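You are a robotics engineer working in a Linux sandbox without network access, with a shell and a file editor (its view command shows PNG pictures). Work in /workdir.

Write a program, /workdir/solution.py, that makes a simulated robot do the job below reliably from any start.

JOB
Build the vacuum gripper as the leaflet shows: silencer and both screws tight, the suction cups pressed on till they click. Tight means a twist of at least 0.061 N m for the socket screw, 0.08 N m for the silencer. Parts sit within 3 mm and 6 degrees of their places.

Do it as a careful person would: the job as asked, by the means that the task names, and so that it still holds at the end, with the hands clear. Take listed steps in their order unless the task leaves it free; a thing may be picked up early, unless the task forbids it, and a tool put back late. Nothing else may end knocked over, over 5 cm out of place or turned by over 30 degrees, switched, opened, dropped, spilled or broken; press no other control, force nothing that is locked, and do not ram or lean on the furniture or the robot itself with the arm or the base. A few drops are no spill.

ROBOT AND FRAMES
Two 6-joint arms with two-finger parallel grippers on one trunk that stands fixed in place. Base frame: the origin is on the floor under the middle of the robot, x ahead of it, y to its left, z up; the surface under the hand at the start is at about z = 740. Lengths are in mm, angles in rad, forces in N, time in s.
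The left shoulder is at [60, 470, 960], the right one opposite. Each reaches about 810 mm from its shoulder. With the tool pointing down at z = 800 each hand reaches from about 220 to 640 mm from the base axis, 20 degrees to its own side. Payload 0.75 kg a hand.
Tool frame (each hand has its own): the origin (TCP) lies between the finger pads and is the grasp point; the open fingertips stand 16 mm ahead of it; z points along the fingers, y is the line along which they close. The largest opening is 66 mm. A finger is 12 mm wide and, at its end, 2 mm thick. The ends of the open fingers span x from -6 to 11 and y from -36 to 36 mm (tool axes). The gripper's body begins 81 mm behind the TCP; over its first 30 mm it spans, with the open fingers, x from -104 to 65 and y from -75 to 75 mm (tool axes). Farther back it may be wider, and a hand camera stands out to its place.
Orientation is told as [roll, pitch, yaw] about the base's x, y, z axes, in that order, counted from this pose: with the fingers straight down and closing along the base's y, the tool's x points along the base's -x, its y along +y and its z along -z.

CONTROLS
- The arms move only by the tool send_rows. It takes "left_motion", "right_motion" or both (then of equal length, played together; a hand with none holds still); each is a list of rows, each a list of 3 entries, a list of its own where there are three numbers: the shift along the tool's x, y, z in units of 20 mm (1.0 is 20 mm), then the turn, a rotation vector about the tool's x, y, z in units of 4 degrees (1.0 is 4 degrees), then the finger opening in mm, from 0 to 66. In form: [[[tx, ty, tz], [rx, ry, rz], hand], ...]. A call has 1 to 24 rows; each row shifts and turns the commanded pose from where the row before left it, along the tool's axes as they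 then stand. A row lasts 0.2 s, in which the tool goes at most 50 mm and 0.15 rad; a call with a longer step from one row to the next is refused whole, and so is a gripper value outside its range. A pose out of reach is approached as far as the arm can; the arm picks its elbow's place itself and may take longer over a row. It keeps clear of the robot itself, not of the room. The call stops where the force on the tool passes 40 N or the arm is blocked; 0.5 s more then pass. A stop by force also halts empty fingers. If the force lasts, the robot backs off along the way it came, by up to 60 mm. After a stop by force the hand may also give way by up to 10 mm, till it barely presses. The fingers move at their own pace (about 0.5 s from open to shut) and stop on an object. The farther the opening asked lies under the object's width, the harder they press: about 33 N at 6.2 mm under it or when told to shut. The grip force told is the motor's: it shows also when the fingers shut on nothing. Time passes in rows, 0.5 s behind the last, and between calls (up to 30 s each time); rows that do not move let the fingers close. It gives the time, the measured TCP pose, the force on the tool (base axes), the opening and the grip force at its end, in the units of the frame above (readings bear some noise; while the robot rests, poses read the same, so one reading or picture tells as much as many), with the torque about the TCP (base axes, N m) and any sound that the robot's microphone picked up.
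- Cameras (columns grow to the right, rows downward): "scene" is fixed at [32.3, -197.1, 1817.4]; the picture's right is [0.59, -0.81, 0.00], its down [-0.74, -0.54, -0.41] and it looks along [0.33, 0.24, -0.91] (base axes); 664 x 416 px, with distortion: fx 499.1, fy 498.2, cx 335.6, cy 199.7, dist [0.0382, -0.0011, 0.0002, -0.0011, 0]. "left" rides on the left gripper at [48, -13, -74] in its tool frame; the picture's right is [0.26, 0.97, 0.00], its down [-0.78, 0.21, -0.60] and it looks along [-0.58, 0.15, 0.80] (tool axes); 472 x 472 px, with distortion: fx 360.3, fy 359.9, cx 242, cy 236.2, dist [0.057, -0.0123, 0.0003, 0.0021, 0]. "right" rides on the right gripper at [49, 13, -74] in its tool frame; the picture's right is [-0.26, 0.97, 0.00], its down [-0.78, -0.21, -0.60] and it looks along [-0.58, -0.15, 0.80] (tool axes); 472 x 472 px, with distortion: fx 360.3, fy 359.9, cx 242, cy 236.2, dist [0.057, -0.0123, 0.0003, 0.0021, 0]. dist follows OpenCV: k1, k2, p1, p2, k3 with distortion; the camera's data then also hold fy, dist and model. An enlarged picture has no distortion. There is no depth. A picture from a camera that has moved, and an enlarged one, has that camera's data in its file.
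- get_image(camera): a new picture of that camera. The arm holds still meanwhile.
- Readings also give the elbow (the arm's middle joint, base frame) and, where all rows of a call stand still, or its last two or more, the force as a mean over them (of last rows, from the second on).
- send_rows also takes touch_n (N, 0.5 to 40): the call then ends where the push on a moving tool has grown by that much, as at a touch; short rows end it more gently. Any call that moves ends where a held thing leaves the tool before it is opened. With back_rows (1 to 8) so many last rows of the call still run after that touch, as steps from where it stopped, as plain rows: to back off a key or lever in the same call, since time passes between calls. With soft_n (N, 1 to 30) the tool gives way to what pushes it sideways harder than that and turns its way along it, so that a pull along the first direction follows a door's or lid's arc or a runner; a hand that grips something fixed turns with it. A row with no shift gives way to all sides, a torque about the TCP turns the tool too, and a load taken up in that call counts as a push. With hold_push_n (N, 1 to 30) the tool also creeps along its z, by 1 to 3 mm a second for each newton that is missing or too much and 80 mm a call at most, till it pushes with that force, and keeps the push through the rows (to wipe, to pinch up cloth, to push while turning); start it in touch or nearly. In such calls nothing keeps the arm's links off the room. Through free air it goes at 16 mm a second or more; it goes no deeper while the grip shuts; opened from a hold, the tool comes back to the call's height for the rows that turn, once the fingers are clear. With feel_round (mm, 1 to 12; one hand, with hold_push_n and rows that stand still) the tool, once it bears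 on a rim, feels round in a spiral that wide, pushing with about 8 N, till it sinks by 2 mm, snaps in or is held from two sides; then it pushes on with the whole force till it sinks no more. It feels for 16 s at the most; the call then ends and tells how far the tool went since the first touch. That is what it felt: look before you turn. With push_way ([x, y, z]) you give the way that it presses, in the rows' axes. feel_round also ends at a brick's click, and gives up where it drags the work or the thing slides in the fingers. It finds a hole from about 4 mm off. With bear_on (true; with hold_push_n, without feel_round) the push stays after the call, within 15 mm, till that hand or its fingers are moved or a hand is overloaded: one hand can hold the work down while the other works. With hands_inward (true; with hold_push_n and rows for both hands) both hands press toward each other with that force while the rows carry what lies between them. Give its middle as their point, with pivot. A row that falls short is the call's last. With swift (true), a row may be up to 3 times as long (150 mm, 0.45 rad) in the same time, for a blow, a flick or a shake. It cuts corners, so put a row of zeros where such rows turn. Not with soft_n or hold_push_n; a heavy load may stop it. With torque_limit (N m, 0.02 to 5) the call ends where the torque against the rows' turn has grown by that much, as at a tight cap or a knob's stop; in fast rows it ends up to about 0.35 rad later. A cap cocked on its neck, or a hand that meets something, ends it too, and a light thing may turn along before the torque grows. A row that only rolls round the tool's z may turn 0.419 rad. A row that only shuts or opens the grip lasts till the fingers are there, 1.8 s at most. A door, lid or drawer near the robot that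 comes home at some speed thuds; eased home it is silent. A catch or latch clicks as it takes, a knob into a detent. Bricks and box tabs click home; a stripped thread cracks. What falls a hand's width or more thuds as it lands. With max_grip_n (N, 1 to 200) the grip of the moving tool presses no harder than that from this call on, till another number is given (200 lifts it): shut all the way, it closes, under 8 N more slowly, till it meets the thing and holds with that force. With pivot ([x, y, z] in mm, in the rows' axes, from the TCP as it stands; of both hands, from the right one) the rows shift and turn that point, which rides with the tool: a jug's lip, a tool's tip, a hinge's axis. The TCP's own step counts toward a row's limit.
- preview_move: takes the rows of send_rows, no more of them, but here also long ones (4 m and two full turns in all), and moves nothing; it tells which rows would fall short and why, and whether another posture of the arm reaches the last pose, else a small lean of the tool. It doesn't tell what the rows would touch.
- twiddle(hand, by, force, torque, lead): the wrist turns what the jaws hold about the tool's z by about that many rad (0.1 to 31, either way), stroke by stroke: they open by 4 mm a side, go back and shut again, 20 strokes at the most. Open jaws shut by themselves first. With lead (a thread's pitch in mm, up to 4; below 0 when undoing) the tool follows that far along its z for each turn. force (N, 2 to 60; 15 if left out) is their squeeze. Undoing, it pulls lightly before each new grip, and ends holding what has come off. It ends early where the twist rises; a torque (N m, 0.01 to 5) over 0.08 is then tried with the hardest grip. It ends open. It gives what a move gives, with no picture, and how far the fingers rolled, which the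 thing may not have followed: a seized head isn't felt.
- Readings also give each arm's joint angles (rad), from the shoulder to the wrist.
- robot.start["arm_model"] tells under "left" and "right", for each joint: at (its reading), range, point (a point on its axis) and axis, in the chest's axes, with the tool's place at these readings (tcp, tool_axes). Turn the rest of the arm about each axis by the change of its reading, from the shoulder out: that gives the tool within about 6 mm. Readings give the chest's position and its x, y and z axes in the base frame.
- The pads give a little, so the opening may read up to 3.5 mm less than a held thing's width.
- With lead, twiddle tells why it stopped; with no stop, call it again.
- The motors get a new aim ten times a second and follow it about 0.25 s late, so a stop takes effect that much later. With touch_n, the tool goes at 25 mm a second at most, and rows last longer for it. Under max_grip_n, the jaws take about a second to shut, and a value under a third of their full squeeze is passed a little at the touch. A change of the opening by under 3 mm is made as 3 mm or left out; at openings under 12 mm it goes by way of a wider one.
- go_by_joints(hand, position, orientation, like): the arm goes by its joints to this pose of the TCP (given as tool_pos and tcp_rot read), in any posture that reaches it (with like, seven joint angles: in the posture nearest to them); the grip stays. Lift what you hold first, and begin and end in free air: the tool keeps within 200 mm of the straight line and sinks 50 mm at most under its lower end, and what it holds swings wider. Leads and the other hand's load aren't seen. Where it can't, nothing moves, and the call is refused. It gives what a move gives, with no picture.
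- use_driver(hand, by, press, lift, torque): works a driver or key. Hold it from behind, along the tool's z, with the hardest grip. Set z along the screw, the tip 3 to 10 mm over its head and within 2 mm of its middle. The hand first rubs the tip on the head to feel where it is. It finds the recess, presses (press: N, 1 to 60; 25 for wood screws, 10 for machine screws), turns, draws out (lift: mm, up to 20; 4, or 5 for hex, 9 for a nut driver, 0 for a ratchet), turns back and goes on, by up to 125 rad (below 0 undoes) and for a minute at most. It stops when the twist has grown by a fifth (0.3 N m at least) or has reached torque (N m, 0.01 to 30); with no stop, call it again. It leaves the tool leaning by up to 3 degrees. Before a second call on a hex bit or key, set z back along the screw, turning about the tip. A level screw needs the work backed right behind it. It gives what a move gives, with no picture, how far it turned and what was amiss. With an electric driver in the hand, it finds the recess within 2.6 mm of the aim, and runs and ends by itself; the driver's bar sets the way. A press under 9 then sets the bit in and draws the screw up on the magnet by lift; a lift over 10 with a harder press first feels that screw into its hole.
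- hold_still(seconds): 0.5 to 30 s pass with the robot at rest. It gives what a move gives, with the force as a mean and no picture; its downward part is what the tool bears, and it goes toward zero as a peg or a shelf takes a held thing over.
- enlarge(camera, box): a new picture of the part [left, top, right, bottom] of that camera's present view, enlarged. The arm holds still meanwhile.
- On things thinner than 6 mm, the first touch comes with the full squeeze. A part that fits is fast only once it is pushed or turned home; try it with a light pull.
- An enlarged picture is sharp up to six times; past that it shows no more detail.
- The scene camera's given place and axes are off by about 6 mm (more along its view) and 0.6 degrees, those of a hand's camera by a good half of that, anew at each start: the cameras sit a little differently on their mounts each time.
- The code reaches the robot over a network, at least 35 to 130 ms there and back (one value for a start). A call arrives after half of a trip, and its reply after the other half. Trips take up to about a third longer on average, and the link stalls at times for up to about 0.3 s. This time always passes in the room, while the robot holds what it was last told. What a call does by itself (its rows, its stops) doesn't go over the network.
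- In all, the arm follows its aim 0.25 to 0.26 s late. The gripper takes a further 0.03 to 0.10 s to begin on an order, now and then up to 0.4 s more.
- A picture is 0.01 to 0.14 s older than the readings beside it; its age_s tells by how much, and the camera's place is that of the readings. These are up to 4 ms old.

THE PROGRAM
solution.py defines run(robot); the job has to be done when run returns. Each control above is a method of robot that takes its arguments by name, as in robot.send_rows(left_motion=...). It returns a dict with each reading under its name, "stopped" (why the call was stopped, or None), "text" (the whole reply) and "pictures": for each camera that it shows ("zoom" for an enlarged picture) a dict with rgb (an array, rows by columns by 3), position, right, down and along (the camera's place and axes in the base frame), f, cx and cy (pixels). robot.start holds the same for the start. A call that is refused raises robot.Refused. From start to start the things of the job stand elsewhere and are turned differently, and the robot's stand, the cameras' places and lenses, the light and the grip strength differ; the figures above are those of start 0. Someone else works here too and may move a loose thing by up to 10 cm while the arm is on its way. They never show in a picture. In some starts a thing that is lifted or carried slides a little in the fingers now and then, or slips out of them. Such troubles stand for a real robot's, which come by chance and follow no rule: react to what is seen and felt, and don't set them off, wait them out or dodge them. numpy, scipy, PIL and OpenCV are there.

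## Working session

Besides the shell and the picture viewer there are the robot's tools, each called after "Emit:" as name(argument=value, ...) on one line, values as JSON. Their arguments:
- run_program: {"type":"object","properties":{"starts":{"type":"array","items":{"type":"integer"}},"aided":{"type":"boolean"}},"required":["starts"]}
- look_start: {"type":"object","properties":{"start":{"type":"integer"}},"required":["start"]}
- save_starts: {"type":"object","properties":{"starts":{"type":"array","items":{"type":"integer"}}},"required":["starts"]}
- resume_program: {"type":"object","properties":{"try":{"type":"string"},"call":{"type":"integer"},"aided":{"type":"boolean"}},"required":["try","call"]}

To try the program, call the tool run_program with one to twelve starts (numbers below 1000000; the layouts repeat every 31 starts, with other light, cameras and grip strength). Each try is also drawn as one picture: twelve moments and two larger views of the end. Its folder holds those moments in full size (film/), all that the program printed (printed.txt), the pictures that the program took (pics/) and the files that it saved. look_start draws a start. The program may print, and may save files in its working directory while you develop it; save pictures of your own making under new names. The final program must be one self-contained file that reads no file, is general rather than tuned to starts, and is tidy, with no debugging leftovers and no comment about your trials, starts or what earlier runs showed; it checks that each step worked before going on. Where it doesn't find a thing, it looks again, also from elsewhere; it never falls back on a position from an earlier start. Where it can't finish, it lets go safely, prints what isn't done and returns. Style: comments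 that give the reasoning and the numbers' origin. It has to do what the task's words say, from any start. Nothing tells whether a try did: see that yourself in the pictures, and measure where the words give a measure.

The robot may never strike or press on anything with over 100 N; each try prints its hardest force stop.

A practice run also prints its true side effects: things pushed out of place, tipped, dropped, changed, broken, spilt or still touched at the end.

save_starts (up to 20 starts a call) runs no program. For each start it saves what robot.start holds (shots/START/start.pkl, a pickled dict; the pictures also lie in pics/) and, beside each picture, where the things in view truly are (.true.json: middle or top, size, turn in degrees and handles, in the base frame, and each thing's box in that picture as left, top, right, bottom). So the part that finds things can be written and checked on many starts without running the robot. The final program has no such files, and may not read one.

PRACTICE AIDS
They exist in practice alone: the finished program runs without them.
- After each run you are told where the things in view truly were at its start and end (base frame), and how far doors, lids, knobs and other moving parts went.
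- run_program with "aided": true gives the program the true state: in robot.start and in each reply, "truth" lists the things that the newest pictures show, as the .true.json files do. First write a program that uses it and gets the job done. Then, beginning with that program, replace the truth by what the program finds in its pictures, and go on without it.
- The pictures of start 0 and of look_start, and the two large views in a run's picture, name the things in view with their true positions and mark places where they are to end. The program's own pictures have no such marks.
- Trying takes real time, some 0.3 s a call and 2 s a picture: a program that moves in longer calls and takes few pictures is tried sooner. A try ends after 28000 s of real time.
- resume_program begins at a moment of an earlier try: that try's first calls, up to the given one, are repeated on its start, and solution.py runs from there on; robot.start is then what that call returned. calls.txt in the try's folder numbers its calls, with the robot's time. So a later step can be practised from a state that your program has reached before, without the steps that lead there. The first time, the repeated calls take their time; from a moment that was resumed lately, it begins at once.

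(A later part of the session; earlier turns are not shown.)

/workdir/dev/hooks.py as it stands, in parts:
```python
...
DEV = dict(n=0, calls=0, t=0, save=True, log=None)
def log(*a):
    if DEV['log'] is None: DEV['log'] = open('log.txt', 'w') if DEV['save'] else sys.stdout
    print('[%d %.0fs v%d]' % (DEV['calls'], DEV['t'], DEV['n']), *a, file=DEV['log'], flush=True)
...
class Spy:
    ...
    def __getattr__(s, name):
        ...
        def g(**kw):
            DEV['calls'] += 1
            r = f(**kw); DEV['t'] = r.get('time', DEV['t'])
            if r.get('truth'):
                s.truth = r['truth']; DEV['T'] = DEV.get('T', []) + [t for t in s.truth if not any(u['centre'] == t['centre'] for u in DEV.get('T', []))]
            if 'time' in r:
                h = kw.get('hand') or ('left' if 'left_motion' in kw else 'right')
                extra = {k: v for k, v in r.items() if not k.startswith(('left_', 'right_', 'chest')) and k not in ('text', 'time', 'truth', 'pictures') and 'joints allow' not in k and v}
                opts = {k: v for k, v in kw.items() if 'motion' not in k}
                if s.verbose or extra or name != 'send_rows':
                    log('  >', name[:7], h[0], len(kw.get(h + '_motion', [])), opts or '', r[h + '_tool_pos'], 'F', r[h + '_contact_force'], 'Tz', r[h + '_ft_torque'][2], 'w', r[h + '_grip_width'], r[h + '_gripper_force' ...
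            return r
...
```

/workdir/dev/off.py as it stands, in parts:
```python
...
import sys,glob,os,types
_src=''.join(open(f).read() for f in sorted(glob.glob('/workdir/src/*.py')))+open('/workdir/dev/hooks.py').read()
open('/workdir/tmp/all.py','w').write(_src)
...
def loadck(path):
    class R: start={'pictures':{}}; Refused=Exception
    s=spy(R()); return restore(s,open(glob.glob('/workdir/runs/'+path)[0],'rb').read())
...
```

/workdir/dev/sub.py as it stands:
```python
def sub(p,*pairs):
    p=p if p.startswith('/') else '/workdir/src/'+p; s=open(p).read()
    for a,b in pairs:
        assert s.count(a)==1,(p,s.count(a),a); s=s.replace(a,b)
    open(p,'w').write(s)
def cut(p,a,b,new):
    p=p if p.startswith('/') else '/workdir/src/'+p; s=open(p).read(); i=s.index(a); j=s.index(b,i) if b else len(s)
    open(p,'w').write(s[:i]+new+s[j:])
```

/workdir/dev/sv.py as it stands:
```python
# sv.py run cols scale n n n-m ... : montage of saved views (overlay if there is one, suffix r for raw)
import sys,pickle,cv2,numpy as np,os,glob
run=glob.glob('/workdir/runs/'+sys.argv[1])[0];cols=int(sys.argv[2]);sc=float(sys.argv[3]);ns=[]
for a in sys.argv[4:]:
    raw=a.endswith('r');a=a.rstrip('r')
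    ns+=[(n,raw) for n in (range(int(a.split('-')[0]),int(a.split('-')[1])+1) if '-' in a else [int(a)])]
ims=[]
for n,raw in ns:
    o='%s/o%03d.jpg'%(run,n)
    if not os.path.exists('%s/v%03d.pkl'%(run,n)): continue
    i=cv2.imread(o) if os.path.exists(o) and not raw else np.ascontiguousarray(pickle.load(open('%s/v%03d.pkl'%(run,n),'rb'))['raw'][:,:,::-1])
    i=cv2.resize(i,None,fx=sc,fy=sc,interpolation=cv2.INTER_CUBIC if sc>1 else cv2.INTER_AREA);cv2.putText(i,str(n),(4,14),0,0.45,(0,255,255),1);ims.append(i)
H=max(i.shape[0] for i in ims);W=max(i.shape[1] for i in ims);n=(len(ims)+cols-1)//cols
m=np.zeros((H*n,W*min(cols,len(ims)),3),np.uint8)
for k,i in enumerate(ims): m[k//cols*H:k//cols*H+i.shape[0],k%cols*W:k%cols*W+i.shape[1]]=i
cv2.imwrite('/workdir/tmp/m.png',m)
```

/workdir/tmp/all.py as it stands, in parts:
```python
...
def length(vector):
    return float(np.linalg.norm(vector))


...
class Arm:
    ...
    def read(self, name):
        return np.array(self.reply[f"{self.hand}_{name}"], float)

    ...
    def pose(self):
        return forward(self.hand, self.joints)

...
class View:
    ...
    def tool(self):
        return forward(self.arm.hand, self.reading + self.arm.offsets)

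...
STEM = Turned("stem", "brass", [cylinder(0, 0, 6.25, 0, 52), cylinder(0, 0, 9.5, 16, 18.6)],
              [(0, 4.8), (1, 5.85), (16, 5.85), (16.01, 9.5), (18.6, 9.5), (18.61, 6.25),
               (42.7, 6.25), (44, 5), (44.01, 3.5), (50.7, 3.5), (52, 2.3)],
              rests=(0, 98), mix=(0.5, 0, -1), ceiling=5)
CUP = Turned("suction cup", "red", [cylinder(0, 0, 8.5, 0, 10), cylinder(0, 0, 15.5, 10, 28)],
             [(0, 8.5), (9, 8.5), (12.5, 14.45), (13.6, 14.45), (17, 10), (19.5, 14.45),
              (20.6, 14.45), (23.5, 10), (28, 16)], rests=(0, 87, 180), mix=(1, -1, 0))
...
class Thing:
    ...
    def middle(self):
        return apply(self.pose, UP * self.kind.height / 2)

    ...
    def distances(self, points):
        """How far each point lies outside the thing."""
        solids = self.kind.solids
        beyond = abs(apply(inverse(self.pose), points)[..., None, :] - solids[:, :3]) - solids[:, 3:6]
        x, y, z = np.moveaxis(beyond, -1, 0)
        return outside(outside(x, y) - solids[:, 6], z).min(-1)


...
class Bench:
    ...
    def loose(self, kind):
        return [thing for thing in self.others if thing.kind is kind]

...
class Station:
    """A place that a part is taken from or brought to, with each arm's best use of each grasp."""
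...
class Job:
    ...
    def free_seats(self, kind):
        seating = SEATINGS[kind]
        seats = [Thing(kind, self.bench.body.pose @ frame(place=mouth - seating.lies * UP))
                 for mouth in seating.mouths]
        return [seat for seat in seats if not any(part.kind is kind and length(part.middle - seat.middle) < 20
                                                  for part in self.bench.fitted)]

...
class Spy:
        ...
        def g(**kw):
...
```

Emit:
run_program(starts=[1,2,4,5,7,8,11,14,15,21,24,27], aided=true)

```text
start 1: the program ran to its end; ended at 699 s after 449 calls; force stops 0; side effects: none; picture: runs/027_start1/film.png
truly, at the start (base frame, mm): brass stem middle [494.0, 261.0, 766.0], turned 103.0 degrees; brass stem middle [533.0, 536.0, 766.0], turned 165.0 degrees; brass stem middle [425.0, 511.0, 766.0], turned 40.0 degrees; brass stem middle [483.0, 26.0, 766.0], turned -23.0 degrees; keeper middle [533.0, 421.0, 756.0], turned -112.0 degrees; suction cup middle [551.0, 156.0, 754.0], turned -138.0 degrees; suction cup middle [341.0, -254.0, 754.0], turned 85.0 degrees; suction cup middle [567.0, -81.0, 754.0], turned -72.0 degrees; suction cup middle [269.0, -121.0, 754.0], turned 173.0 degrees; socket screw middle [475.0, -109.0, 763.0], turned -93.0 degrees; socket screw middle [474.0, -142.0, 763.0], turned -93.0 degrees; silencer middle [587.0, 300.0, 761.0], turned 116.0 degrees; hex driver middle [471.0, -193.0, 807.0], turned -93.0 degrees; screw block middle [473.0, -154.0, 755.0], turned -93.0 degrees; peg board middle [360.0, -110.0, 747.0], turned -90.0 degrees; silencer block middle [320.0, 50.0, 747.0], turned -90.0 degrees
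truly, at the end (base frame, mm): brass stem middle [494.0, 261.0, 766.0], turned 103.0 degrees; brass stem middle [533.0, 536.0, 766.0], turned 165.0 degrees; brass stem middle [425.0, 511.0, 766.0], turned 40.0 degrees; brass stem middle [483.0, 26.0, 766.0], turned -23.0 degrees; keeper middle [533.0, 421.0, 756.0], turned -112.0 degrees; suction cup middle [551.0, 156.0, 754.0], turned -138.0 degrees; suction cup middle [341.0, -254.0, 754.0], turned 85.0 degrees; suction cup middle [567.0, -81.0, 754.0], turned -72.0 degrees; suction cup middle [269.0, -121.0, 754.0], turned 173.0 degrees; socket screw middle [475.0, -109.0, 763.0], turned -93.0 degrees; socket screw middle [474.0, -142.0, 763.0], turned -93.0 degrees; silencer middle [445.0, 38.0, 806.0], turned 93.0 degrees; stem board middle [360.0, 420.0, 751.0], turned -90.0 degrees; hex driver middle [471.0, -193.0, 807.0], turned -93.0 degrees; keeper rest middle [533.0, 421.0, 746.0], turned -112.0 degrees; screw block middle [473.0, -154.0, 755.0], turned -93.0 degrees

start 2: the program ran to its end; ended at 3301 s after 2876 calls; force stops 0; side effects: none; picture: runs/027_start2/film.png
truly, at the start (base frame, mm): brass stem middle [581.0, 167.0, 766.0], turned -52.0 degrees; brass stem middle [522.0, -65.0, 766.0], turned -84.0 degrees; brass stem middle [498.0, 29.0, 766.0], turned -151.0 degrees; brass stem middle [580.0, 242.0, 766.0], turned 120.0 degrees; keeper middle [466.0, 175.0, 756.0], turned -92.0 degrees; suction cup middle [488.0, -226.0, 754.0], turned 52.0 degrees; suction cup middle [320.0, -115.0, 754.0], turned 47.0 degrees; suction cup middle [470.0, -287.0, 754.0], turned -162.0 degrees; suction cup middle [366.0, -489.0, 754.0], turned -111.0 degrees;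 socket screw middle [542.0, -363.0, 763.0], turned -87.0 degrees; socket screw middle [544.0, -396.0, 763.0], turned -87.0 degrees; silencer middle [356.0, -47.0, 761.0], turned -150.0 degrees; stem board middle [360.0, 170.0, 751.0], turned -90.0 degrees; keeper rest middle [466.0, 175.0, 746.0], turned -92.0 degrees; silencer block middle [320.0, -200.0, 747.0], turned -90.0 degrees; peg board middle [360.0, -360.0, 747.0], turned -90.0 degrees
truly, at the end (base frame, mm): brass stem middle [581.0, 167.0, 766.0], turned -52.0 degrees; brass stem middle [498.0, 29.0, 766.0], turned -151.0 degrees; brass stem middle [580.0, 242.0, 766.0], turned 120.0 degrees; keeper middle [466.0, 175.0, 756.0], turned -92.0 degrees; suction cup middle [488.0, -226.0, 754.0], turned 52.0 degrees; suction cup middle [320.0, -115.0, 754.0], turned 47.0 degrees; suction cup middle [470.0, -287.0, 754.0], turned -162.0 degrees; suction cup middle [366.0, -489.0, 754.0], turned -111.0 degrees; socket screw middle [542.0, -363.0, 763.0], turned -87.0 degrees; socket screw middle [544.0, -396.0, 763.0], turned -87.0 degrees; silencer middle [459.0, 4.0, 750.0], turned -135.0 degrees; hex driver middle [546.0, -446.0, 807.0], turned -87.0 degrees; peg board middle [360.0, -360.0, 747.0], turned -90.0 degrees; screw block middle [544.0, -408.0, 755.0], turned -87.0 degrees; silencer block middle [320.0, -200.0, 747.0], turned -90.0 degrees; stem board middle [360.0, 170.0, 751.0], turned -90.0 degrees

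start 4: the program ran to its end; ended at 7776 s after 6513 calls; force stops 0; side effects: none; picture: runs/027_start4/film.png
truly, at the start (base frame, mm): brass stem middle [569.0, 348.0, 766.0], turned -65.0 degrees; brass stem middle [484.0, -165.0, 766.0], turned 175.0 degrees; brass stem middle [419.0, 61.0, 766.0], turned -138.0 degrees; brass stem middle [402.0, -60.0, 766.0], turned -165.0 degrees; keeper middle [659.0, 106.0, 756.0], turned -106.0 degrees; suction cup middle [374.0, -227.0, 754.0], turned -108.0 degrees; suction cup middle [553.0, -212.0, 754.0], turned -6.0 degrees; suction cup middle [622.0, -205.0, 754.0], turned 44.0 degrees; suction cup middle [652.0, -89.0, 754.0], turned -69.0 degrees; socket screw middle [605.0, -332.0, 763.0], turned -73.0 degrees; socket screw middle [614.0, -364.0, 763.0], turned -73.0 degrees; silencer middle [482.0, -423.0, 761.0], turned 113.0 degrees; silencer block middle [420.0, -150.0, 747.0], turned -90.0 degrees; peg board middle [460.0, -310.0, 747.0], turned -90.0 degrees; stem board middle [460.0, 220.0, 751.0], turned -90.0 degrees; hex driver middle [628.0, -412.0, 807.0], turned -73.0 degrees
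truly, at the end (base frame, mm): brass stem middle [579.0, 2.0, 812.0], turned -11.0 degrees; brass stem middle [511.0, -102.0, 812.0], turned 166.0 degrees; brass stem middle [511.0, 2.0, 812.0], turned -169.0 degrees; brass stem middle [579.0, -102.0, 812.0], turned -141.0 degrees; keeper middle [546.0, -50.0, 809.0], turned -90.0 degrees; suction cup middle [374.0, -227.0, 754.0], turned -108.0 degrees; suction cup middle [553.0, -212.0, 754.0], turned -6.0 degrees; suction cup middle [622.0, -205.0, 754.0], turned 44.0 degrees; suction cup middle [652.0, -89.0, 754.0], turned -69.0 degrees; socket screw middle [545.0, -26.0, 799.0], turned -7.0 degrees; silencer middle [545.0, -162.0, 806.0], turned 142.0 degrees; peg board middle [460.0, -310.0, 747.0], turned -90.0 degrees; hex driver middle [629.0, -411.0, 807.0], turned -73.0 degrees; stem board middle [460.0, 220.0, 751.0], turned -90.0 degrees; screw block middle [618.0, -375.0, 755.0], turned -73.0 degrees; silencer block middle [420.0, -150.0, 747.0], turned -90.0 degrees

start 5: the program ran to its end; ended at 3098 s after 2464 calls; force stops 0; side effects: none; picture: runs/027_start5/film.png
truly, at the start (base frame, mm): brass stem middle [277.0, 254.0, 766.0], turned 144.0 degrees; brass stem middle [636.0, 436.0, 766.0], turned -34.0 degrees; brass stem middle [331.0, 163.0, 766.0], turned -125.0 degrees; brass stem middle [325.0, 253.0, 748.0], turned -8.0 degrees; keeper middle [473.0, 384.0, 756.0], turned -75.0 degrees; suction cup middle [325.0, -14.0, 754.0], turned -172.0 degrees; suction cup middle [493.0, 247.0, 754.0], turned -30.0 degrees; suction cup middle [377.0, 223.0, 754.0], turned 15.0 degrees; suction cup middle [532.0, 21.0, 754.0], turned 175.0 degrees; socket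 screw middle [477.0, -84.0, 763.0], turned -91.0 degrees; socket screw middle [476.0, -117.0, 763.0], turned -91.0 degrees; silencer middle [550.0, -87.0, 761.0], turned 115.0 degrees; silencer block middle [320.0, 50.0, 747.0], turned -90.0 degrees; hex driver middle [474.0, -168.0, 807.0], turned -91.0 degrees; peg board middle [360.0, -110.0, 747.0], turned -90.0 degrees; stem board middle [324.0, 409.0, 751.0], turned -97.0 degrees
truly, at the end (base frame, mm): brass stem middle [411.0, 98.0, 812.0], turned 146.0 degrees; brass stem middle [479.0, 98.0, 812.0], turned -78.0 degrees; brass stem middle [411.0, 202.0, 812.0], turned -112.0 degrees; brass stem middle [479.0, 202.0, 812.0], turned 1.0 degrees; keeper middle [446.0, 150.0, 809.0], turned -90.0 degrees; suction cup middle [479.0, 202.0, 844.0], turned -150.0 degrees; suction cup middle [479.0, 98.0, 844.0], turned 27.0 degrees; suction cup middle [354.0, 238.0, 754.0], turned 81.0 degrees; suction cup middle [411.0, 98.0, 844.0], turned -176.0 degrees; socket screw middle [445.0, 174.0, 799.0], turned -7.0 degrees; socket screw middle [445.0, 126.0, 799.0], turned -39.0 degrees; silencer middle [445.0, 38.0, 806.0], turned 92.0 degrees; stem board middle [324.0, 409.0, 751.0], turned -97.0 degrees; keeper rest middle [474.0, 384.0, 746.0], turned -75.0 degrees; hex driver middle [474.0, -168.0, 807.0], turned -91.0 degrees; screw block middle [476.0, -129.0, 755.0], turned -91.0 degrees

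start 7: the program ran to its end; ended at 2916 s after 2628 calls; force stops 0; side effects: none; picture: runs/027_start7/film.png
truly, at the start (base frame, mm): brass stem middle [406.0, 204.0, 766.0], turned 146.0 degrees; brass stem middle [308.0, 151.0, 766.0], turned -34.0 degrees; brass stem middle [383.0, 252.0, 766.0], turned -97.0 degrees; brass stem middle [417.0, -51.0, 766.0], turned 141.0 degrees; keeper middle [410.0, 347.0, 756.0], turned -93.0 degrees; suction cup middle [302.0, -312.0, 754.0], turned 27.0 degrees; suction cup middle [542.0, -212.0, 754.0], turned 44.0 degrees; suction cup middle [239.0, -240.0, 754.0], turned 14.0 degrees; suction cup middle [297.0, -212.0, 762.0], turned 15.0 degrees; socket screw middle [445.0, -131.0, 763.0], turned -104.0 degrees; socket screw middle [437.0, -163.0, 763.0], turned -104.0 degrees; silencer middle [498.0, 21.0, 761.0], turned 57.0 degrees; hex driver middle [424.0, -212.0, 807.0], turned -104.0 degrees; peg board middle [297.0, -159.0, 747.0], turned -91.0 degrees; screw block middle [434.0, -175.0, 755.0], turned -104.0 degrees; silencer block middle [270.0, 0.0, 747.0], turned -90.0 degrees
truly, at the end (base frame, mm): brass stem middle [406.0, 204.0, 766.0], turned 146.0 degrees; brass stem middle [308.0, 151.0, 766.0], turned -34.0 degrees; brass stem middle [383.0, 252.0, 766.0], turned -97.0 degrees; brass stem middle [417.0, -51.0, 766.0], turned 141.0 degrees; keeper middle [410.0, 347.0, 756.0], turned -93.0 degrees; suction cup middle [302.0, -312.0, 754.0], turned 27.0 degrees; suction cup middle [542.0, -212.0, 754.0], turned 44.0 degrees; suction cup middle [239.0, -240.0, 754.0], turned 14.0 degrees; suction cup middle [297.0, -212.0, 762.0], turned 15.0 degrees; silencer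 middle [361.0, 220.0, 750.0], turned 174.0 degrees; stem board middle [310.0, 370.0, 751.0], turned -90.0 degrees; hex driver middle [424.0, -212.0, 807.0], turned -104.0 degrees; screw block middle [434.0, -175.0, 755.0], turned -104.0 degrees; peg board middle [297.0, -159.0, 747.0], turned -91.0 degrees

start 8: the program ran to its end; ended at 1066 s after 717 calls; force stops 0; side effects: none; picture: runs/027_start8/film.png
truly, at the start (base frame, mm): brass stem middle [225.0, 157.0, 766.0], turned 109.0 degrees; brass stem middle [414.0, 91.0, 766.0], turned 68.0 degrees; brass stem middle [361.0, 473.0, 766.0], turned -150.0 degrees; brass stem middle [505.0, 91.0, 766.0], turned 132.0 degrees; keeper middle [509.0, 268.0, 756.0], turned -69.0 degrees; suction cup middle [410.0, -397.0, 754.0], turned 11.0 degrees; suction cup middle [278.0, -30.0, 754.0], turned -127.0 degrees; suction cup middle [436.0, -110.0, 754.0], turned -160.0 degrees; suction cup middle [492.0, -74.0, 754.0], turned -173.0 degrees; socket screw middle [452.0, -173.0, 763.0], turned -94.0 degrees; socket screw middle [449.0, -206.0, 763.0], turned -94.0 degrees; silencer middle [316.0, 96.0, 761.0], turned 16.0 degrees; stem board middle [310.0, 270.0, 751.0], turned -90.0 degrees; silencer block middle [270.0, -100.0, 747.0], turned -90.0 degrees; hex driver middle [444.0, -256.0, 807.0], turned -94.0 degrees; peg board middle [310.0, -260.0, 747.0], turned -90.0 degrees
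truly, at the end (base frame, mm): brass stem middle [429.0, 52.0, 812.0], turned 169.0 degrees; brass stem middle [429.0, -52.0, 812.0], turned 101.0 degrees; brass stem middle [361.0, 52.0, 812.0], turned 147.0 degrees; brass stem middle [361.0, -52.0, 812.0], turned 132.0 degrees; keeper middle [395.0, 0.0, 809.0], turned -91.0 degrees; suction cup middle [361.0, -52.0, 844.0], turned 56.0 degrees; suction cup middle [429.0, 52.0, 844.0], turned -143.0 degrees; suction cup middle [429.0, -52.0, 844.0], turned 177.0 degrees; suction cup middle [361.0, 52.0, 844.0], turned 142.0 degrees; silencer middle [395.0, -112.0, 806.0], turned -6.0 degrees; hex driver middle [446.0, -256.0, 807.0], turned -94.0 degrees; stem board middle [310.0, 270.0, 751.0], turned -90.0 degrees; peg board middle [310.0, -260.0, 747.0], turned -90.0 degrees; screw block middle [448.0, -218.0, 755.0], turned -94.0 degrees; keeper rest middle [508.0, 268.0, 746.0], turned -69.0 degrees

start 11: the program ran to its end; ended at 1632 s after 1147 calls; force stops 0; side effects: none; picture: runs/027_start11/film.png
truly, at the start (base frame, mm): brass stem middle [503.0, 165.0, 766.0], turned -134.0 degrees; brass stem middle [258.0, 222.0, 766.0], turned 97.0 degrees; brass stem middle [435.0, 291.0, 766.0], turned 99.0 degrees; keeper middle [418.0, 136.0, 756.0], turned -85.0 degrees; suction cup middle [265.0, -101.0, 754.0], turned 78.0 degrees; suction cup middle [310.0, -492.0, 754.0], turned -105.0 degrees; suction cup middle [336.0, -276.0, 754.0], turned -152.0 degrees; suction cup middle [408.0, -432.0, 755.0], turned 82.0 degrees; socket screw middle [470.0, -368.0, 763.0], turned -71.0 degrees; socket screw middle [480.0, -399.0, 763.0], turned -71.0 degrees; silencer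 middle [352.0, -1.0, 761.0], turned -172.0 degrees; keeper rest middle [418.0, 136.0, 746.0], turned -85.0 degrees; stem board middle [310.0, 170.0, 751.0], turned -90.0 degrees; hex driver middle [496.0, -447.0, 807.0], turned -71.0 degrees; leaflet middle [656.0, 29.0, 873.0], turned -83.0 degrees; silencer block middle [270.0, -200.0, 747.0], turned -90.0 degrees
truly, at the end (base frame, mm): brass stem middle [361.0, -48.0, 812.0], turned -152.0 degrees; brass stem middle [429.0, -48.0, 812.0], turned -146.0 degrees; brass stem middle [429.0, -152.0, 812.0], turned 82.0 degrees; brass stem middle [361.0, -152.0, 812.0], turned -123.0 degrees; keeper middle [395.0, -99.0, 809.0], turned -90.0 degrees; suction cup middle [361.0, -48.0, 844.0], turned 90.0 degrees; suction cup middle [279.0, -491.0, 754.0], turned -76.0 degrees; suction cup middle [361.0, -152.0, 844.0], turned -140.0 degrees; suction cup middle [408.0, -432.0, 755.0], turned 82.0 degrees; socket screw middle [395.0, -76.0, 799.0], turned -116.0 degrees; socket screw middle [395.0, -124.0, 799.0], turned 26.0 degrees; silencer middle [395.0, -212.0, 806.0], turned 105.0 degrees; hex driver middle [496.0, -447.0, 807.0], turned -72.0 degrees; peg board middle [330.0, -389.0, 747.0], turned -94.0 degrees; screw block middle [485.0, -410.0, 755.0], turned -72.0 degrees; silencer block middle [270.0, -200.0, 747.0], turned -90.0 degrees

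start 14: the program ran to its end; ended at 7906 s after 7437 calls; force stops 0; side effects: none; picture: runs/027_start14/film.png
truly, at the start (base frame, mm): brass stem middle [605.0, 190.0, 766.0], turned -6.0 degrees; brass stem middle [437.0, -20.0, 766.0], turned 1.0 degrees; brass stem middle [356.0, 26.0, 766.0], turned -161.0 degrees; brass stem middle [487.0, 269.0, 766.0], turned 108.0 degrees; keeper middle [555.0, 81.0, 756.0], turned -71.0 degrees; suction cup middle [466.0, -477.0, 754.0], turned 59.0 degrees; suction cup middle [577.0, -252.0, 754.0], turned 81.0 degrees; suction cup middle [445.0, -342.0, 762.0], turned 170.0 degrees; suction cup middle [603.0, -75.0, 754.0], turned -97.0 degrees; silencer middle [617.0, -136.0, 761.0], turned -36.0 degrees; stem board middle [410.0, 170.0, 751.0], turned -90.0 degrees; keeper rest middle [555.0, 81.0, 746.0], turned -71.0 degrees; silencer block middle [370.0, -200.0, 747.0], turned -90.0 degrees
truly, at the end (base frame, mm): brass stem middle [605.0, 190.0, 766.0], turned -6.0 degrees; brass stem middle [437.0, -20.0, 766.0], turned 1.0 degrees; brass stem middle [356.0, 26.0, 766.0], turned -161.0 degrees; brass stem middle [487.0, 269.0, 766.0], turned 108.0 degrees; keeper middle [555.0, 81.0, 756.0], turned -71.0 degrees; suction cup middle [466.0, -477.0, 754.0], turned 59.0 degrees; suction cup middle [577.0, -252.0, 754.0], turned 81.0 degrees; suction cup middle [445.0, -342.0, 762.0], turned 170.0 degrees; suction cup middle [603.0, -75.0, 754.0], turned -97.0 degrees; socket screw middle [640.0, -362.0, 763.0], turned -124.0 degrees; socket screw middle [622.0, -389.0, 763.0], turned -124.0 degrees; silencer middle [493.0, 8.0, 761.0], turned -37.0 degrees; hex driver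 middle [593.0, -431.0, 807.0], turned -124.0 degrees; peg board middle [435.0, -328.0, 747.0], turned -97.0 degrees; silencer block middle [370.0, -200.0, 747.0], turned -90.0 degrees; screw block middle [615.0, -399.0, 755.0], turned -124.0 degrees

start 15: the program ran to its end; ended at 7596 s after 6457 calls; force stops 0; side effects: none; picture: runs/027_start15/film.png
truly, at the start (base frame, mm): brass stem middle [486.0, 134.0, 766.0], turned -102.0 degrees; brass stem middle [446.0, 97.0, 766.0], turned 57.0 degrees; brass stem middle [672.0, 177.0, 766.0], turned -101.0 degrees; brass stem middle [362.0, 319.0, 766.0], turned -44.0 degrees; keeper middle [577.0, 287.0, 756.0], turned -108.0 degrees; suction cup middle [395.0, -352.0, 754.0], turned 25.0 degrees; suction cup middle [453.0, 41.0, 754.0], turned 88.0 degrees; suction cup middle [478.0, -216.0, 762.0], turned -114.0 degrees; suction cup middle [683.0, -148.0, 754.0], turned 54.0 degrees; socket screw middle [575.0, -195.0, 763.0], turned -89.0 degrees; socket screw middle [576.0, -228.0, 763.0], turned -89.0 degrees; stem board middle [460.0, 320.0, 751.0], turned -90.0 degrees; silencer block middle [420.0, -50.0, 747.0], turned -90.0 degrees; peg board middle [461.0, -177.0, 747.0], turned -82.0 degrees; hex driver middle [577.0, -279.0, 807.0], turned -89.0 degrees
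truly, at the end (base frame, mm): brass stem middle [511.0, 101.0, 812.0], turned -79.0 degrees; brass stem middle [511.0, -3.0, 812.0], turned 11.0 degrees; brass stem middle [579.0, -3.0, 812.0], turned -101.0 degrees; keeper middle [546.0, 49.0, 809.0], turned -90.0 degrees; suction cup middle [395.0, -352.0, 754.0], turned 25.0 degrees; suction cup middle [453.0, 41.0, 754.0], turned 88.0 degrees; suction cup middle [478.0, -216.0, 762.0], turned -114.0 degrees; suction cup middle [683.0, -148.0, 754.0], turned 54.0 degrees; socket screw middle [545.0, 26.0, 799.0], turned -53.0 degrees; silencer middle [545.0, -62.0, 806.0], turned -23.0 degrees; stem board middle [460.0, 320.0, 751.0], turned -90.0 degrees; hex driver middle [577.0, -278.0, 807.0], turned -89.0 degrees; keeper rest middle [577.0, 288.0, 746.0], turned -108.0 degrees; peg board middle [461.0, -177.0, 747.0], turned -82.0 degrees; screw block middle [576.0, -240.0, 755.0], turned -89.0 degrees

start 21: the program ran to its end; ended at 727 s after 489 calls; force stops 0; side effects: none; picture: runs/027_start21/film.png
truly, at the start (base frame, mm): brass stem middle [309.0, 49.0, 766.0], turned -115.0 degrees; brass stem middle [418.0, 189.0, 748.0], turned 44.0 degrees; brass stem middle [557.0, 28.0, 766.0], turned -158.0 degrees; brass stem middle [271.0, 288.0, 766.0], turned 96.0 degrees; keeper middle [458.0, 206.0, 756.0], turned -84.0 degrees; suction cup middle [316.0, -39.0, 754.0], turned -42.0 degrees; suction cup middle [644.0, -236.0, 754.0], turned -93.0 degrees; suction cup middle [513.0, -213.0, 762.0], turned 78.0 degrees; suction cup middle [372.0, -358.0, 754.0], turned 163.0 degrees; socket screw middle [490.0, -314.0, 763.0], turned -90.0 degrees; silencer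 middle [391.0, 67.0, 761.0], turned -67.0 degrees; stem board middle [338.0, 241.0, 751.0], turned -95.0 degrees; silencer block middle [320.0, -150.0, 747.0], turned -90.0 degrees; peg board middle [454.0, -192.0, 747.0], turned -75.0 degrees; leaflet middle [724.0, 53.0, 873.0], turned -100.0 degrees; hex driver middle [488.0, -398.0, 807.0], turned -90.0 degrees
truly, at the end (base frame, mm): brass stem middle [411.0, -102.0, 812.0], turned -138.0 degrees; brass stem middle [418.0, 189.0, 748.0], turned 44.0 degrees; brass stem middle [479.0, 2.0, 812.0], turned 180.0 degrees; brass stem middle [411.0, 2.0, 812.0], turned -144.0 degrees; keeper middle [458.0, 206.0, 756.0], turned -84.0 degrees; suction cup middle [316.0, -39.0, 754.0], turned -42.0 degrees; suction cup middle [644.0, -236.0, 754.0], turned -93.0 degrees; suction cup middle [513.0, -213.0, 762.0], turned 78.0 degrees; suction cup middle [372.0, -358.0, 754.0], turned 163.0 degrees; socket screw middle [489.0, -347.0, 763.0], turned -90.0 degrees; silencer middle [445.0, -162.0, 806.0], turned 57.0 degrees; hex driver middle [488.0, -398.0, 807.0], turned -90.0 degrees; screw block middle [489.0, -359.0, 755.0], turned -90.0 degrees; stem board middle [338.0, 241.0, 751.0], turned -95.0 degrees; keeper rest middle [458.0, 206.0, 746.0], turned -84.0 degrees; peg board middle [454.0, -192.0, 747.0], turned -75.0 degrees

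start 24: the program ran to its end; ended at 8495 s after 7497 calls; force stops 0; side effects: none; picture: runs/027_start24/film.png
truly, at the start (base frame, mm): brass stem middle [578.0, 229.0, 766.0], turned -166.0 degrees; brass stem middle [574.0, -59.0, 766.0], turned -60.0 degrees; brass stem middle [524.0, -58.0, 766.0], turned -162.0 degrees; brass stem middle [415.0, -129.0, 766.0], turned 104.0 degrees; keeper middle [598.0, 64.0, 756.0], turned -89.0 degrees; suction cup middle [447.0, -186.0, 754.0], turned -64.0 degrees; suction cup middle [500.0, -278.0, 754.0], turned -1.0 degrees; suction cup middle [369.0, -341.0, 754.0], turned 76.0 degrees; suction cup middle [442.0, -311.0, 754.0], turned 126.0 degrees; socket screw middle [658.0, -380.0, 763.0], turned -110.0 degrees; socket screw middle [647.0, -411.0, 763.0], turned -110.0 degrees; silencer middle [625.0, -316.0, 761.0], turned -115.0 degrees; stem board middle [460.0, 120.0, 751.0], turned -90.0 degrees; silencer block middle [420.0, -250.0, 747.0], turned -90.0 degrees; keeper rest middle [598.0, 64.0, 746.0], turned -89.0 degrees; peg board middle [460.0, -410.0, 747.0], turned -90.0 degrees
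truly, at the end (base frame, mm): brass stem middle [578.0, 229.0, 766.0], turned -166.0 degrees; brass stem middle [574.0, -59.0, 766.0], turned -61.0 degrees; brass stem middle [524.0, -58.0, 766.0], turned -162.0 degrees; keeper middle [598.0, 64.0, 756.0], turned -89.0 degrees; suction cup middle [500.0, -278.0, 754.0], turned -1.0 degrees; suction cup middle [369.0, -341.0, 754.0], turned 76.0 degrees; suction cup middle [442.0, -311.0, 754.0], turned 126.0 degrees; socket screw middle [647.0, -411.0, 763.0], turned -110.0 degrees; silencer middle [550.0, -20.0, 749.0], turned 124.0 degrees; peg board middle [460.0, -410.0, 747.0], turned -90.0 degrees; hex driver middle [629.0, -458.0, 807.0], turned -110.0 degrees; silencer block middle [420.0, -250.0, 747.0], turned -90.0 degrees; screw block middle [643.0, -422.0, 755.0], turned -110.0 degrees

start 27: the program ran to its end; ended at 709 s after 507 calls; force stops 0; side effects: none; picture: runs/027_start27/film.png
truly, at the start (base frame, mm): brass stem middle [362.0, 125.0, 766.0], turned -2.0 degrees; brass stem middle [513.0, 242.0, 766.0], turned 171.0 degrees; brass stem middle [446.0, -143.0, 766.0], turned -127.0 degrees; brass stem middle [561.0, 196.0, 748.0], turned 92.0 degrees; keeper middle [618.0, 18.0, 756.0], turned -98.0 degrees; suction cup middle [663.0, -415.0, 754.0], turned 136.0 degrees; suction cup middle [570.0, -292.0, 754.0], turned 40.0 degrees; suction cup middle [398.0, -529.0, 754.0], turned 75.0 degrees; suction cup middle [489.0, -521.0, 754.0], turned -170.0 degrees; socket screw middle [589.0, -399.0, 763.0], turned -93.0 degrees; socket screw middle [587.0, -432.0, 763.0], turned -93.0 degrees; silencer middle [679.0, -161.0, 761.0], turned 87.0 degrees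; stem board middle [476.0, 101.0, 751.0], turned -90.0 degrees; silencer block middle [420.0, -250.0, 747.0], turned -90.0 degrees; keeper rest middle [618.0, 18.0, 746.0], turned -98.0 degrees; peg board middle [460.0, -410.0, 747.0], turned -90.0 degrees
truly, at the end (base frame, mm): brass stem middle [579.0, -98.0, 812.0], turned -52.0 degrees; brass stem middle [511.0, -98.0, 812.0], turned -146.0 degrees; brass stem middle [483.0, -102.0, 748.0], turned 21.0 degrees; brass stem middle [561.0, 196.0, 748.0], turned 92.0 degrees; keeper middle [618.0, 18.0, 756.0], turned -98.0 degrees; suction cup middle [663.0, -415.0, 754.0], turned 136.0 degrees; suction cup middle [570.0, -292.0, 754.0], turned 40.0 degrees; suction cup middle [398.0, -529.0, 754.0], turned 75.0 degrees; suction cup middle [489.0, -521.0, 754.0], turned -170.0 degrees; socket screw middle [589.0, -399.0, 763.0], turned -93.0 degrees; socket screw middle [587.0, -432.0, 763.0], turned -93.0 degrees; silencer middle [545.0, -262.0, 806.0], turned 144.0 degrees; hex driver middle [584.0, -482.0, 807.0], turned -93.0 degrees; peg board middle [460.0, -410.0, 747.0], turned -90.0 degrees; silencer block middle [420.0, -250.0, 747.0], turned -90.0 degrees; screw block middle [587.0, -444.0, 755.0], turned -93.0 degrees
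```

```bash
cd /workdir; for d in runs/027_*; do echo "== $d"; grep "TROUBLE\|NOT CONF\|PUT BACK\|Error\|RELAY\|stopped" $d/log.txt | sed 's/  */ /g' | cut -c1-150 | head -8; done
```

```text
== runs/027_start1
[158 237s v38] TROUBLE the stem is not where it was seen
[216 330s v66] TROUBLE the stem is not where it was seen
[274 421s v94] TROUBLE the stem is not where it was seen
[332 513s v122] TROUBLE the stem is not where it was seen
[390 605s v150] TROUBLE the stem is not where it was seen
[448 695s v178] TROUBLE the stem is not where it was seen
== runs/027_start11
[336 493s v65] NOT CONFIRMED
[755 1083s v84] PUT BACK
[767 1100s v86] TROUBLE the suction cup did not go in
[874 1249s v122] TROUBLE there is no way to bring a suction cup to its place
[931 1324s v148] TROUBLE there is no way to bring a suction cup to its place
[985 1402s v174] TROUBLE there is no way to bring a suction cup to its place
[1039 1479s v200] TROUBLE there is no way to bring a suction cup to its place
[1093 1555s v226] TROUBLE there is no way to bring a suction cup to its place
== runs/027_start14
[80 119s v31] NOT CONFIRMED
[1299 1412s v73] TROUBLE the silencer does not get tight
[2520 2701s v115] TROUBLE the silencer does not get tight
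[3775 4027s v157] TROUBLE the silencer does not get tight
[4974 5298s v199] TROUBLE the silencer does not get tight
[6197 6591s v241] TROUBLE the silencer does not get tight
[7434 7899s v283] TROUBLE the silencer does not get tight
== runs/027_start15
[435 621s v73] NOT CONFIRMED
[611 882s v79] > send_ro l 5 [546.4, 26.4, 833.8] F [4.9, -4.2, 1.0] Tz -0.01 w 0.0 16.3 {'stopped': 'stopped in row 5 (left hand): the held thing lef
[654 933s v80] > send_ro l 5 [545.2, 29.1, 833.5] F [4.0, -4.3, 0.3] Tz 0.01 w 0.0 18.5 {'stopped': 'stopped in row 5 (left hand): the held thing left
[665 946s v80] > send_ro l 3 [547.9, 29.9, 836.0] F [0.0, -0.3, 0.6] Tz 0.03 w 0.0 18.4 {'stopped': 'stopped in row 3 (left hand): the held thing left
[718 1004s v83] > send_ro l 5 [546.0, 30.4, 833.8] F [-6.9, 5.7, -0.2] Tz 0.02 w 0.0 17.9 {'stopped': 'stopped in row 5 (left hand): the held thing le
[749 1037s v84] > send_ro l 5 [543.6, 30.3, 832.4] F [1.0, -0.8, 0.4] Tz 0.02 w 0.0 17.8 {'stopped': 'stopped in row 5 (left hand): the held thing lef
[778 1067s v85] > send_ro l 5 [546.7, 27.9, 834.1] F [-2.1, 2.3, -0.7] Tz -0.01 w 0.0 18.1 {'stopped': 'stopped in row 5 (left hand): the held thing l
[784 1075s v85] > send_ro l 3 [544.1, 31.5, 832.0] F [-2.2, 1.2, -0.7] Tz 0.01 w 0.0 18.3 {'stopped': 'stopped in row 3 (left hand): the held thing le
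== runs/027_start2
[80 125s v31] NOT CONFIRMED
[543 647s v48] TROUBLE the silencer does not get tight
[992 1160s v65] TROUBLE the silencer does not get tight
[1476 1706s v82] TROUBLE the silencer does not get tight
[1950 2243s v99] TROUBLE the silencer does not get tight
[2405 2760s v116] TROUBLE the silencer does not get tight
[2873 3294s v133] TROUBLE the silencer does not get tight
== runs/027_start21
[216 331s v51] TROUBLE there is no way to bring a stem to its place
[273 406s v77] TROUBLE there is no way to bring a stem to its place
[327 487s v103] TROUBLE there is no way to bring a stem to its place
[381 566s v129] TROUBLE there is no way to bring a stem to its place
[435 647s v155] TROUBLE there is no way to bring a stem to its place
[489 727s v181] TROUBLE there is no way to bring a stem to its place
== runs/027_start24
[83 128s v31] NOT CONFIRMED
[1287 1489s v73] TROUBLE the silencer does not get tight
[2542 2896s v115] TROUBLE the silencer does not get tight
[3797 4307s v157] TROUBLE the silencer does not get tight
[5052 5721s v199] TROUBLE the silencer does not get tight
[6246 7073s v241] TROUBLE the silencer does not get tight
[7494 8488s v283] TROUBLE the silencer does not get tight
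== runs/027_start27
[234 323s v48] > send_ro r 8 [449.8, -139.5, 827.7] F [-1.7, -2.2, -0.2] Tz 0.0 w 0.0 22.3 {'stopped': 'stopped in row 8 (right hand): the held thing 
[234 323s v48] TROUBLE stopped in row 8 (right hand): the held thing left the tool; the commanded pose is now the measured one
[291 397s v74] TROUBLE there is no way to bring a stem to its place
[345 475s v100] TROUBLE there is no way to bring a stem to its place
[399 553s v126] TROUBLE there is no way to bring a stem to its place
[453 632s v152] TROUBLE there is no way to bring a stem to its place
[507 710s v178] TROUBLE there is no way to bring a stem to its place
== runs/027_start4
[285 433s v65] NOT CONFIRMED
[508 738s v76] > send_ro r 5 [547.7, -33.9, 836.4] F [5.8, 4.8, 3.2] Tz -0.01 w 0.0 26.0 {'stopped': 'stopped in row 5 (right hand): the held thing le
[530 765s v76] > send_ro r 5 [546.3, -35.4, 835.8] F [6.7, 5.9, 0.2] Tz 0.01 w 0.0 25.9 {'stopped': 'stopped in row 5 (right hand): the held thing lef
[560 803s v76] > send_ro r 5 [545.0, -36.3, 835.6] F [-0.1, -0.1, -0.1] Tz 0.0 w 0.0 26.2 {'stopped': 'stopped in row 5 (right hand): the held thing l
[590 838s v77] > send_ro r 5 [547.5, -34.6, 836.6] F [0.2, 0.4, -0.3] Tz 0.01 w 0.0 26.0 {'stopped': 'stopped in row 5 (right hand): the held thing le
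[652 905s v79] > send_ro r 5 [548.4, -33.0, 836.2] F [4.7, 4.2, 4.4] Tz 0.02 w 0.0 26.3 {'stopped': 'stopped in row 5 (right hand): the held thing lef
[662 917s v79] > send_ro r 1 [545.8, -33.0, 836.5] F [5.9, 5.4, 0.3] Tz -0.06 w 0.0 25.4 {'stopped': 'stopped in row 1 (right hand): the held thing le
[701 962s v81] > send_ro r 1 [547.3, -32.3, 836.2] F [5.6, 4.7, 4.1] Tz -0.01 w 0.0 26.0 {'stopped': 'stopped in row 1 (right hand): the held thing le
== runs/027_start5
[635 857s v87] TROUBLE the screw does not get tight
[778 1038s v90] > send_ro l 8 [441.5, 177.2, 828.0] F [-1.6, 0.7, 4.7] Tz -0.02 w 0.0 19.7 {'stopped': 'stopped in row 7 (left hand): the held thing l
[1300 1627s v109] TROUBLE the screw does not get tight
[1543 1921s v116] > send_ro l 1 [456.5, 120.7, 831.9] F [3.1, -1.8, 1.2] Tz 0.0 w 0.0 18.5 {'stopped': 'stopped in row 1 (left hand): the held thing l
[2028 2501s v156] PUT BACK
[2042 2520s v158] TROUBLE the suction cup did not go in
[2193 2728s v199] TROUBLE there is no way to bring a suction cup to its place
[2248 2799s v225] TROUBLE there is no way to bring a suction cup to its place
== runs/027_start7
[73 116s v31] NOT CONFIRMED
[505 591s v48] TROUBLE the silencer does not get tight
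[917 1044s v65] TROUBLE the silencer does not get tight
[1315 1481s v82] TROUBLE the silencer does not get tight
[1765 1970s v99] TROUBLE the silencer does not get tight
[2184 2430s v116] TROUBLE the silencer does not get tight
[2625 2910s v133] TROUBLE the silencer does not get tight
== runs/027_start8
[581 877s v80] > send_ro r 8 [386.4, -19.2, 829.9] F [-2.3, -2.7, -0.2] Tz 0.03 w 0.0 25.8 {'stopped': 'stopped in row 8 (right hand): the held thing 
```

```bash
cd /workdir
python3 - <<'EOF'
exec(open('/workdir/dev/sub.py').read())
sub('/workdir/dev/hooks.py',("            DEV['calls'] += 1\n","            DEV['calls'] += 1\n            if DEV['t'] and DEV['t'] - DEV.setdefault('t0', DEV['t']) > DEV.get('cap', 1400): raise RuntimeError('time cap')\n"))
EOF
cat > dev/l.sh <<'EOF'
#!/bin/bash
# l.sh run from to [exclude-regex] [width]: compact log between two call numbers
awk -v a=$2 -v b=$3 '{n=substr($1,2)+0} n>=a&&n<=b' /workdir/runs/$1/log.txt | grep -v "candidate\|checkpoint\|cal view\|board 0\|block 0\|leaflet 0\|keeper 0${4:+\\|$4}" | sed -E 's/ +/ /g; s/\[ /[/g; s/ \]/]/g; s/^\[([0-9]+) [0-9]+s (v[0-9]+)\]/\1\2/' | cut -c1-${5:-150}
EOF
chmod +x dev/l.sh; dev/l.sh 027_start1 150 216; dev/l.sh 027_start1 57 57 | head -3; python3 dev/sv.py '027_start1' 4 0.6 37 38 65
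```

```text
153v36 stroke 3.4 [0.11 0.2 0.16 0.18 0.15 0.15 0.21 0.15 0.16] w 17.6 [-1.03 1.91 -2.1] [445. 38. 806.] t0 y93.0
155v36 MOVE stem left [485. 24. 766.] -> [482. 96. 812.] w 12.5 cost 2.3 pick 16/567 [-0.1 1. 0.5] put 16/513 [0. 0.8 -0.1]
158v38 sight [-0.59 0.91 -0.05] [-0.14 -0.03 -0.11 -0.] 30 0.27 0.34 [483. 26. 766.] t0 y-23.0
158v38 TROUBLE the stem is not where it was seen
213v64 MOVE stem left [485. 24. 766.] -> [482. 96. 812.] w 12.5 cost 2.3 pick 16/568 [-0.1 1. 0.5] put 16/513 [0. 0.8 -0.1]
216v66 sight [-0.52 1.09 -0.04] [-0.16 -0.27 -0.02 -0.] 30 0.27 0.34 [483. 26. 766.] t0 y-23.0
216v66 TROUBLE the stem is not where it was seen
57v26 calib body [447.79 148.24] yaw -90.11 n 12 rms 0.78 tips [0.61 0.05 0.01 -0.23 -0.34 -0.36]
57v26 left [0.54 -0.14 0.3 -0.95 -1.44 -0.33] [-4.82 -0.82 2.72]
57v26 right [0.43 0.58 -0.32 -2.62 0.53 1.08] [-5.77 -2.41 0.85]
```

View /workdir/tmp/m.png

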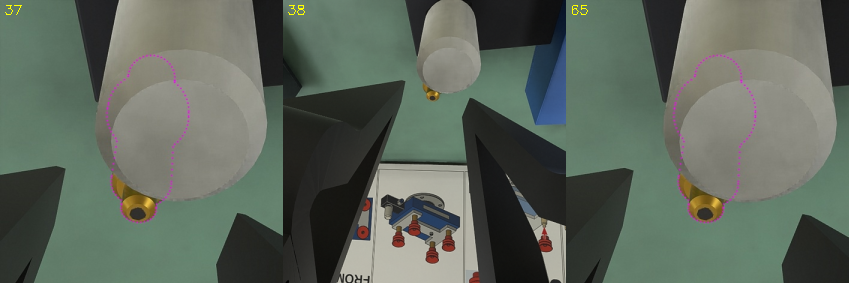

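```bash
cd /workdir && cat > tmp/t1.py <<'EOF'
exec(open('/workdir/dev/off.py').read())
for run,ck,kind in (('21',273,STEM),('27',291,STEM),('11',931,CUP),('5',2248,CUP)):
    job=loadck('027_start%s/ck_j_%d.pkl'%(run,ck)); b=job.bench; print('==',run)
    for p in b.loose(kind)+job.free_seats(kind):
        s=Station(job.arms,p,[t for t in b.things if length(t.middle-p.middle)>5])
        near=sorted(((round(float(t.distances(p.middle))),t.kind.name) for t in b.things if t is not p))[:3]
        print(p.middle.round(),'axis',p.pose[:3,2],near)
        print('   ',' '.join('%s%d:%.0f'%(a.hand[0],np.degrees(np.arctan2(g.tool[0,2],-g.tool[2,2])).round(),c) for (a,g),c in zip(s.holds,s.costs) if np.isfinite(c) and g.cost<4))
EOF
python3 tmp/t1.py | cut -c1-330; dev/l.sh 027_start11 690 770 "sink" 130 | head -12;  dev/l.sh 027_start5 1955 2030 "sink" 130 | head -12
```

```text
== 21
[419. 191. 748.] axis [ 0.97 -0.2  -0.14] [(19, 'keeper rest'), (26, 'keeper'), (56, 'stem board')]
    
[481. -99. 812.] axis [0. 0. 1.] [(10, 'body'), (59, 'silencer'), (59, 'stem')]
    l-48:2 l-48:2 l-40:3 l-40:3 l40:2 l40:2 l48:3 l48:4 r-48:1 r-48:2 r-40:1 r-40:2 r-32:1 r-32:2 r-24:1 r-24:1 r-16:1 r-16:1 r-8:1 r-8:1 r0:1 r0:1 r8:0 r8:1 r16:1 r16:1 r24:1 r24:1 r32:1 r32:2 r40:1 r40:2 r48:1 r48:2 r56:2 r56:2 r64:2 r64:3 r72:2
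== 27
[ 488. -106.  748.] axis [ 0.64  0.75 -0.14] [(28, 'body'), (43, 'stem'), (97, 'stem')]
    
[569. 191. 749.] axis [ 0.99  0.02 -0.14] [(55, 'stem board'), (109, 'keeper'), (126, 'keeper rest')]
    
[ 583. -208.  812.] axis [0. 0. 1.] [(10, 'body'), (59, 'silencer'), (87, 'suction cup')]
    r-48:1 r-48:2 r-40:1 r-40:2 r-32:1 r-32:2 r-24:1 r-24:1 r-16:1 r-16:1 r-8:1 r-8:2 r0:2 r0:3 r8:1 r8:1 r16:1 r16:1 r24:1 r24:1 r32:1 r32:2 r40:1 r40:2 r48:1 r48:2 r56:2 r56:2 r64:2 r64:3 r72:3
[ 515. -207.  812.] axis [0. 0. 1.] [(10, 'body'), (59, 'silencer'), (95, 'silencer block')]
    r-48:1 r-48:2 r-40:1 r-40:2 r-32:1 r-32:2 r-24:1 r-24:1 r-16:1 r-16:1 r-8:0 r-8:1 r0:0 r0:1 r8:0 r8:1 r16:1 r16:1 r24:1 r24:1 r32:1 r32:2 r40:1 r40:2 r48:1 r48:2 r56:2 r56:2 r64:2 r64:3 r72:2
== 11
[ 282. -492.  754.] axis [ 0. -0. -1.] [(46, 'peg board'), (126, 'suction cup'), (190, 'screw block')]
    
[ 411. -431.  755.] axis [ 0.99 -0.13  0.05] [(23, 'peg board'), (48, 'screw block'), (86, 'hex driver')]
    
[ 430. -151.  844.] axis [0. 0. 1.] [(6, 'stem'), (31, 'keeper'), (42, 'body')]
    l-48:2 l48:2 l56:4 r-48:1 r-40:0 r-32:0 r-24:0 r-16:0 r-8:0 r0:0 r8:0 r16:0 r24:0 r32:0 r40:1 r48:1 r56:1 r64:1 r72:2
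[430. -47. 844.] axis [0. 0. 1.] [(6, 'stem'), (31, 'keeper'), (42, 'body')]
    l-48:1 l-40:1 l-32:0 l-24:1 l24:0 l32:0 l40:1 l48:1 l56:1 l64:1 l72:2 r-48:1 r-40:1 r-32:0 r-24:0 r-16:0 r-8:0 r0:1 r8:0 r16:0 r24:0 r32:0 r40:1 r48:1 r56:1 r64:1 r72:2
== 5
[351. 235. 754.] axis [ 0.  0. -1.] [(47, 'body'), (69, 'stem'), (69, 'stem board')]
    
[408. 199. 844.] axis [0. 0. 1.] [(6, 'stem'), (31, 'keeper'), (42, 'body')]
    l-48:1 l-40:0 l-32:0 l-24:0 l-16:0 l-8:0 l0:0 l8:0 l16:0 l24:0 l32:0 l40:1 l48:1 l56:1 l64:1 l72:2 r64:3
692v84 hover [-0.36 -0.17 3.42]
709v84 hover [-0.34 0.46 3.51]
726v84 hover [-0.82 -0.35 4.21]
743v84 hover [0.31 -1.38 4.11]
755v84 PUT BACK
759v86 hold [-0.16 -0.44 0.01 -0.03 0.15 -0.] 7 0.11 [312.02 -493.31 780.63] t0.3 [311. -493. 811.] t79 y-94.0
761v86 hover [-0.26 -0.08 2.99]
767v86 TROUBLE the suction cup did not go in
1958v156 hover [-0.5 0.15 3.42]
1974v156 hover [-0.89 0.26 4.07]
1986v156 hover [0.32 -0.36 3.1]
2000v156 hover [-0.39 0.27 3.11]
2017v156 hover [1.1 -0.74 5.04]
2028v156 PUT BACK
```

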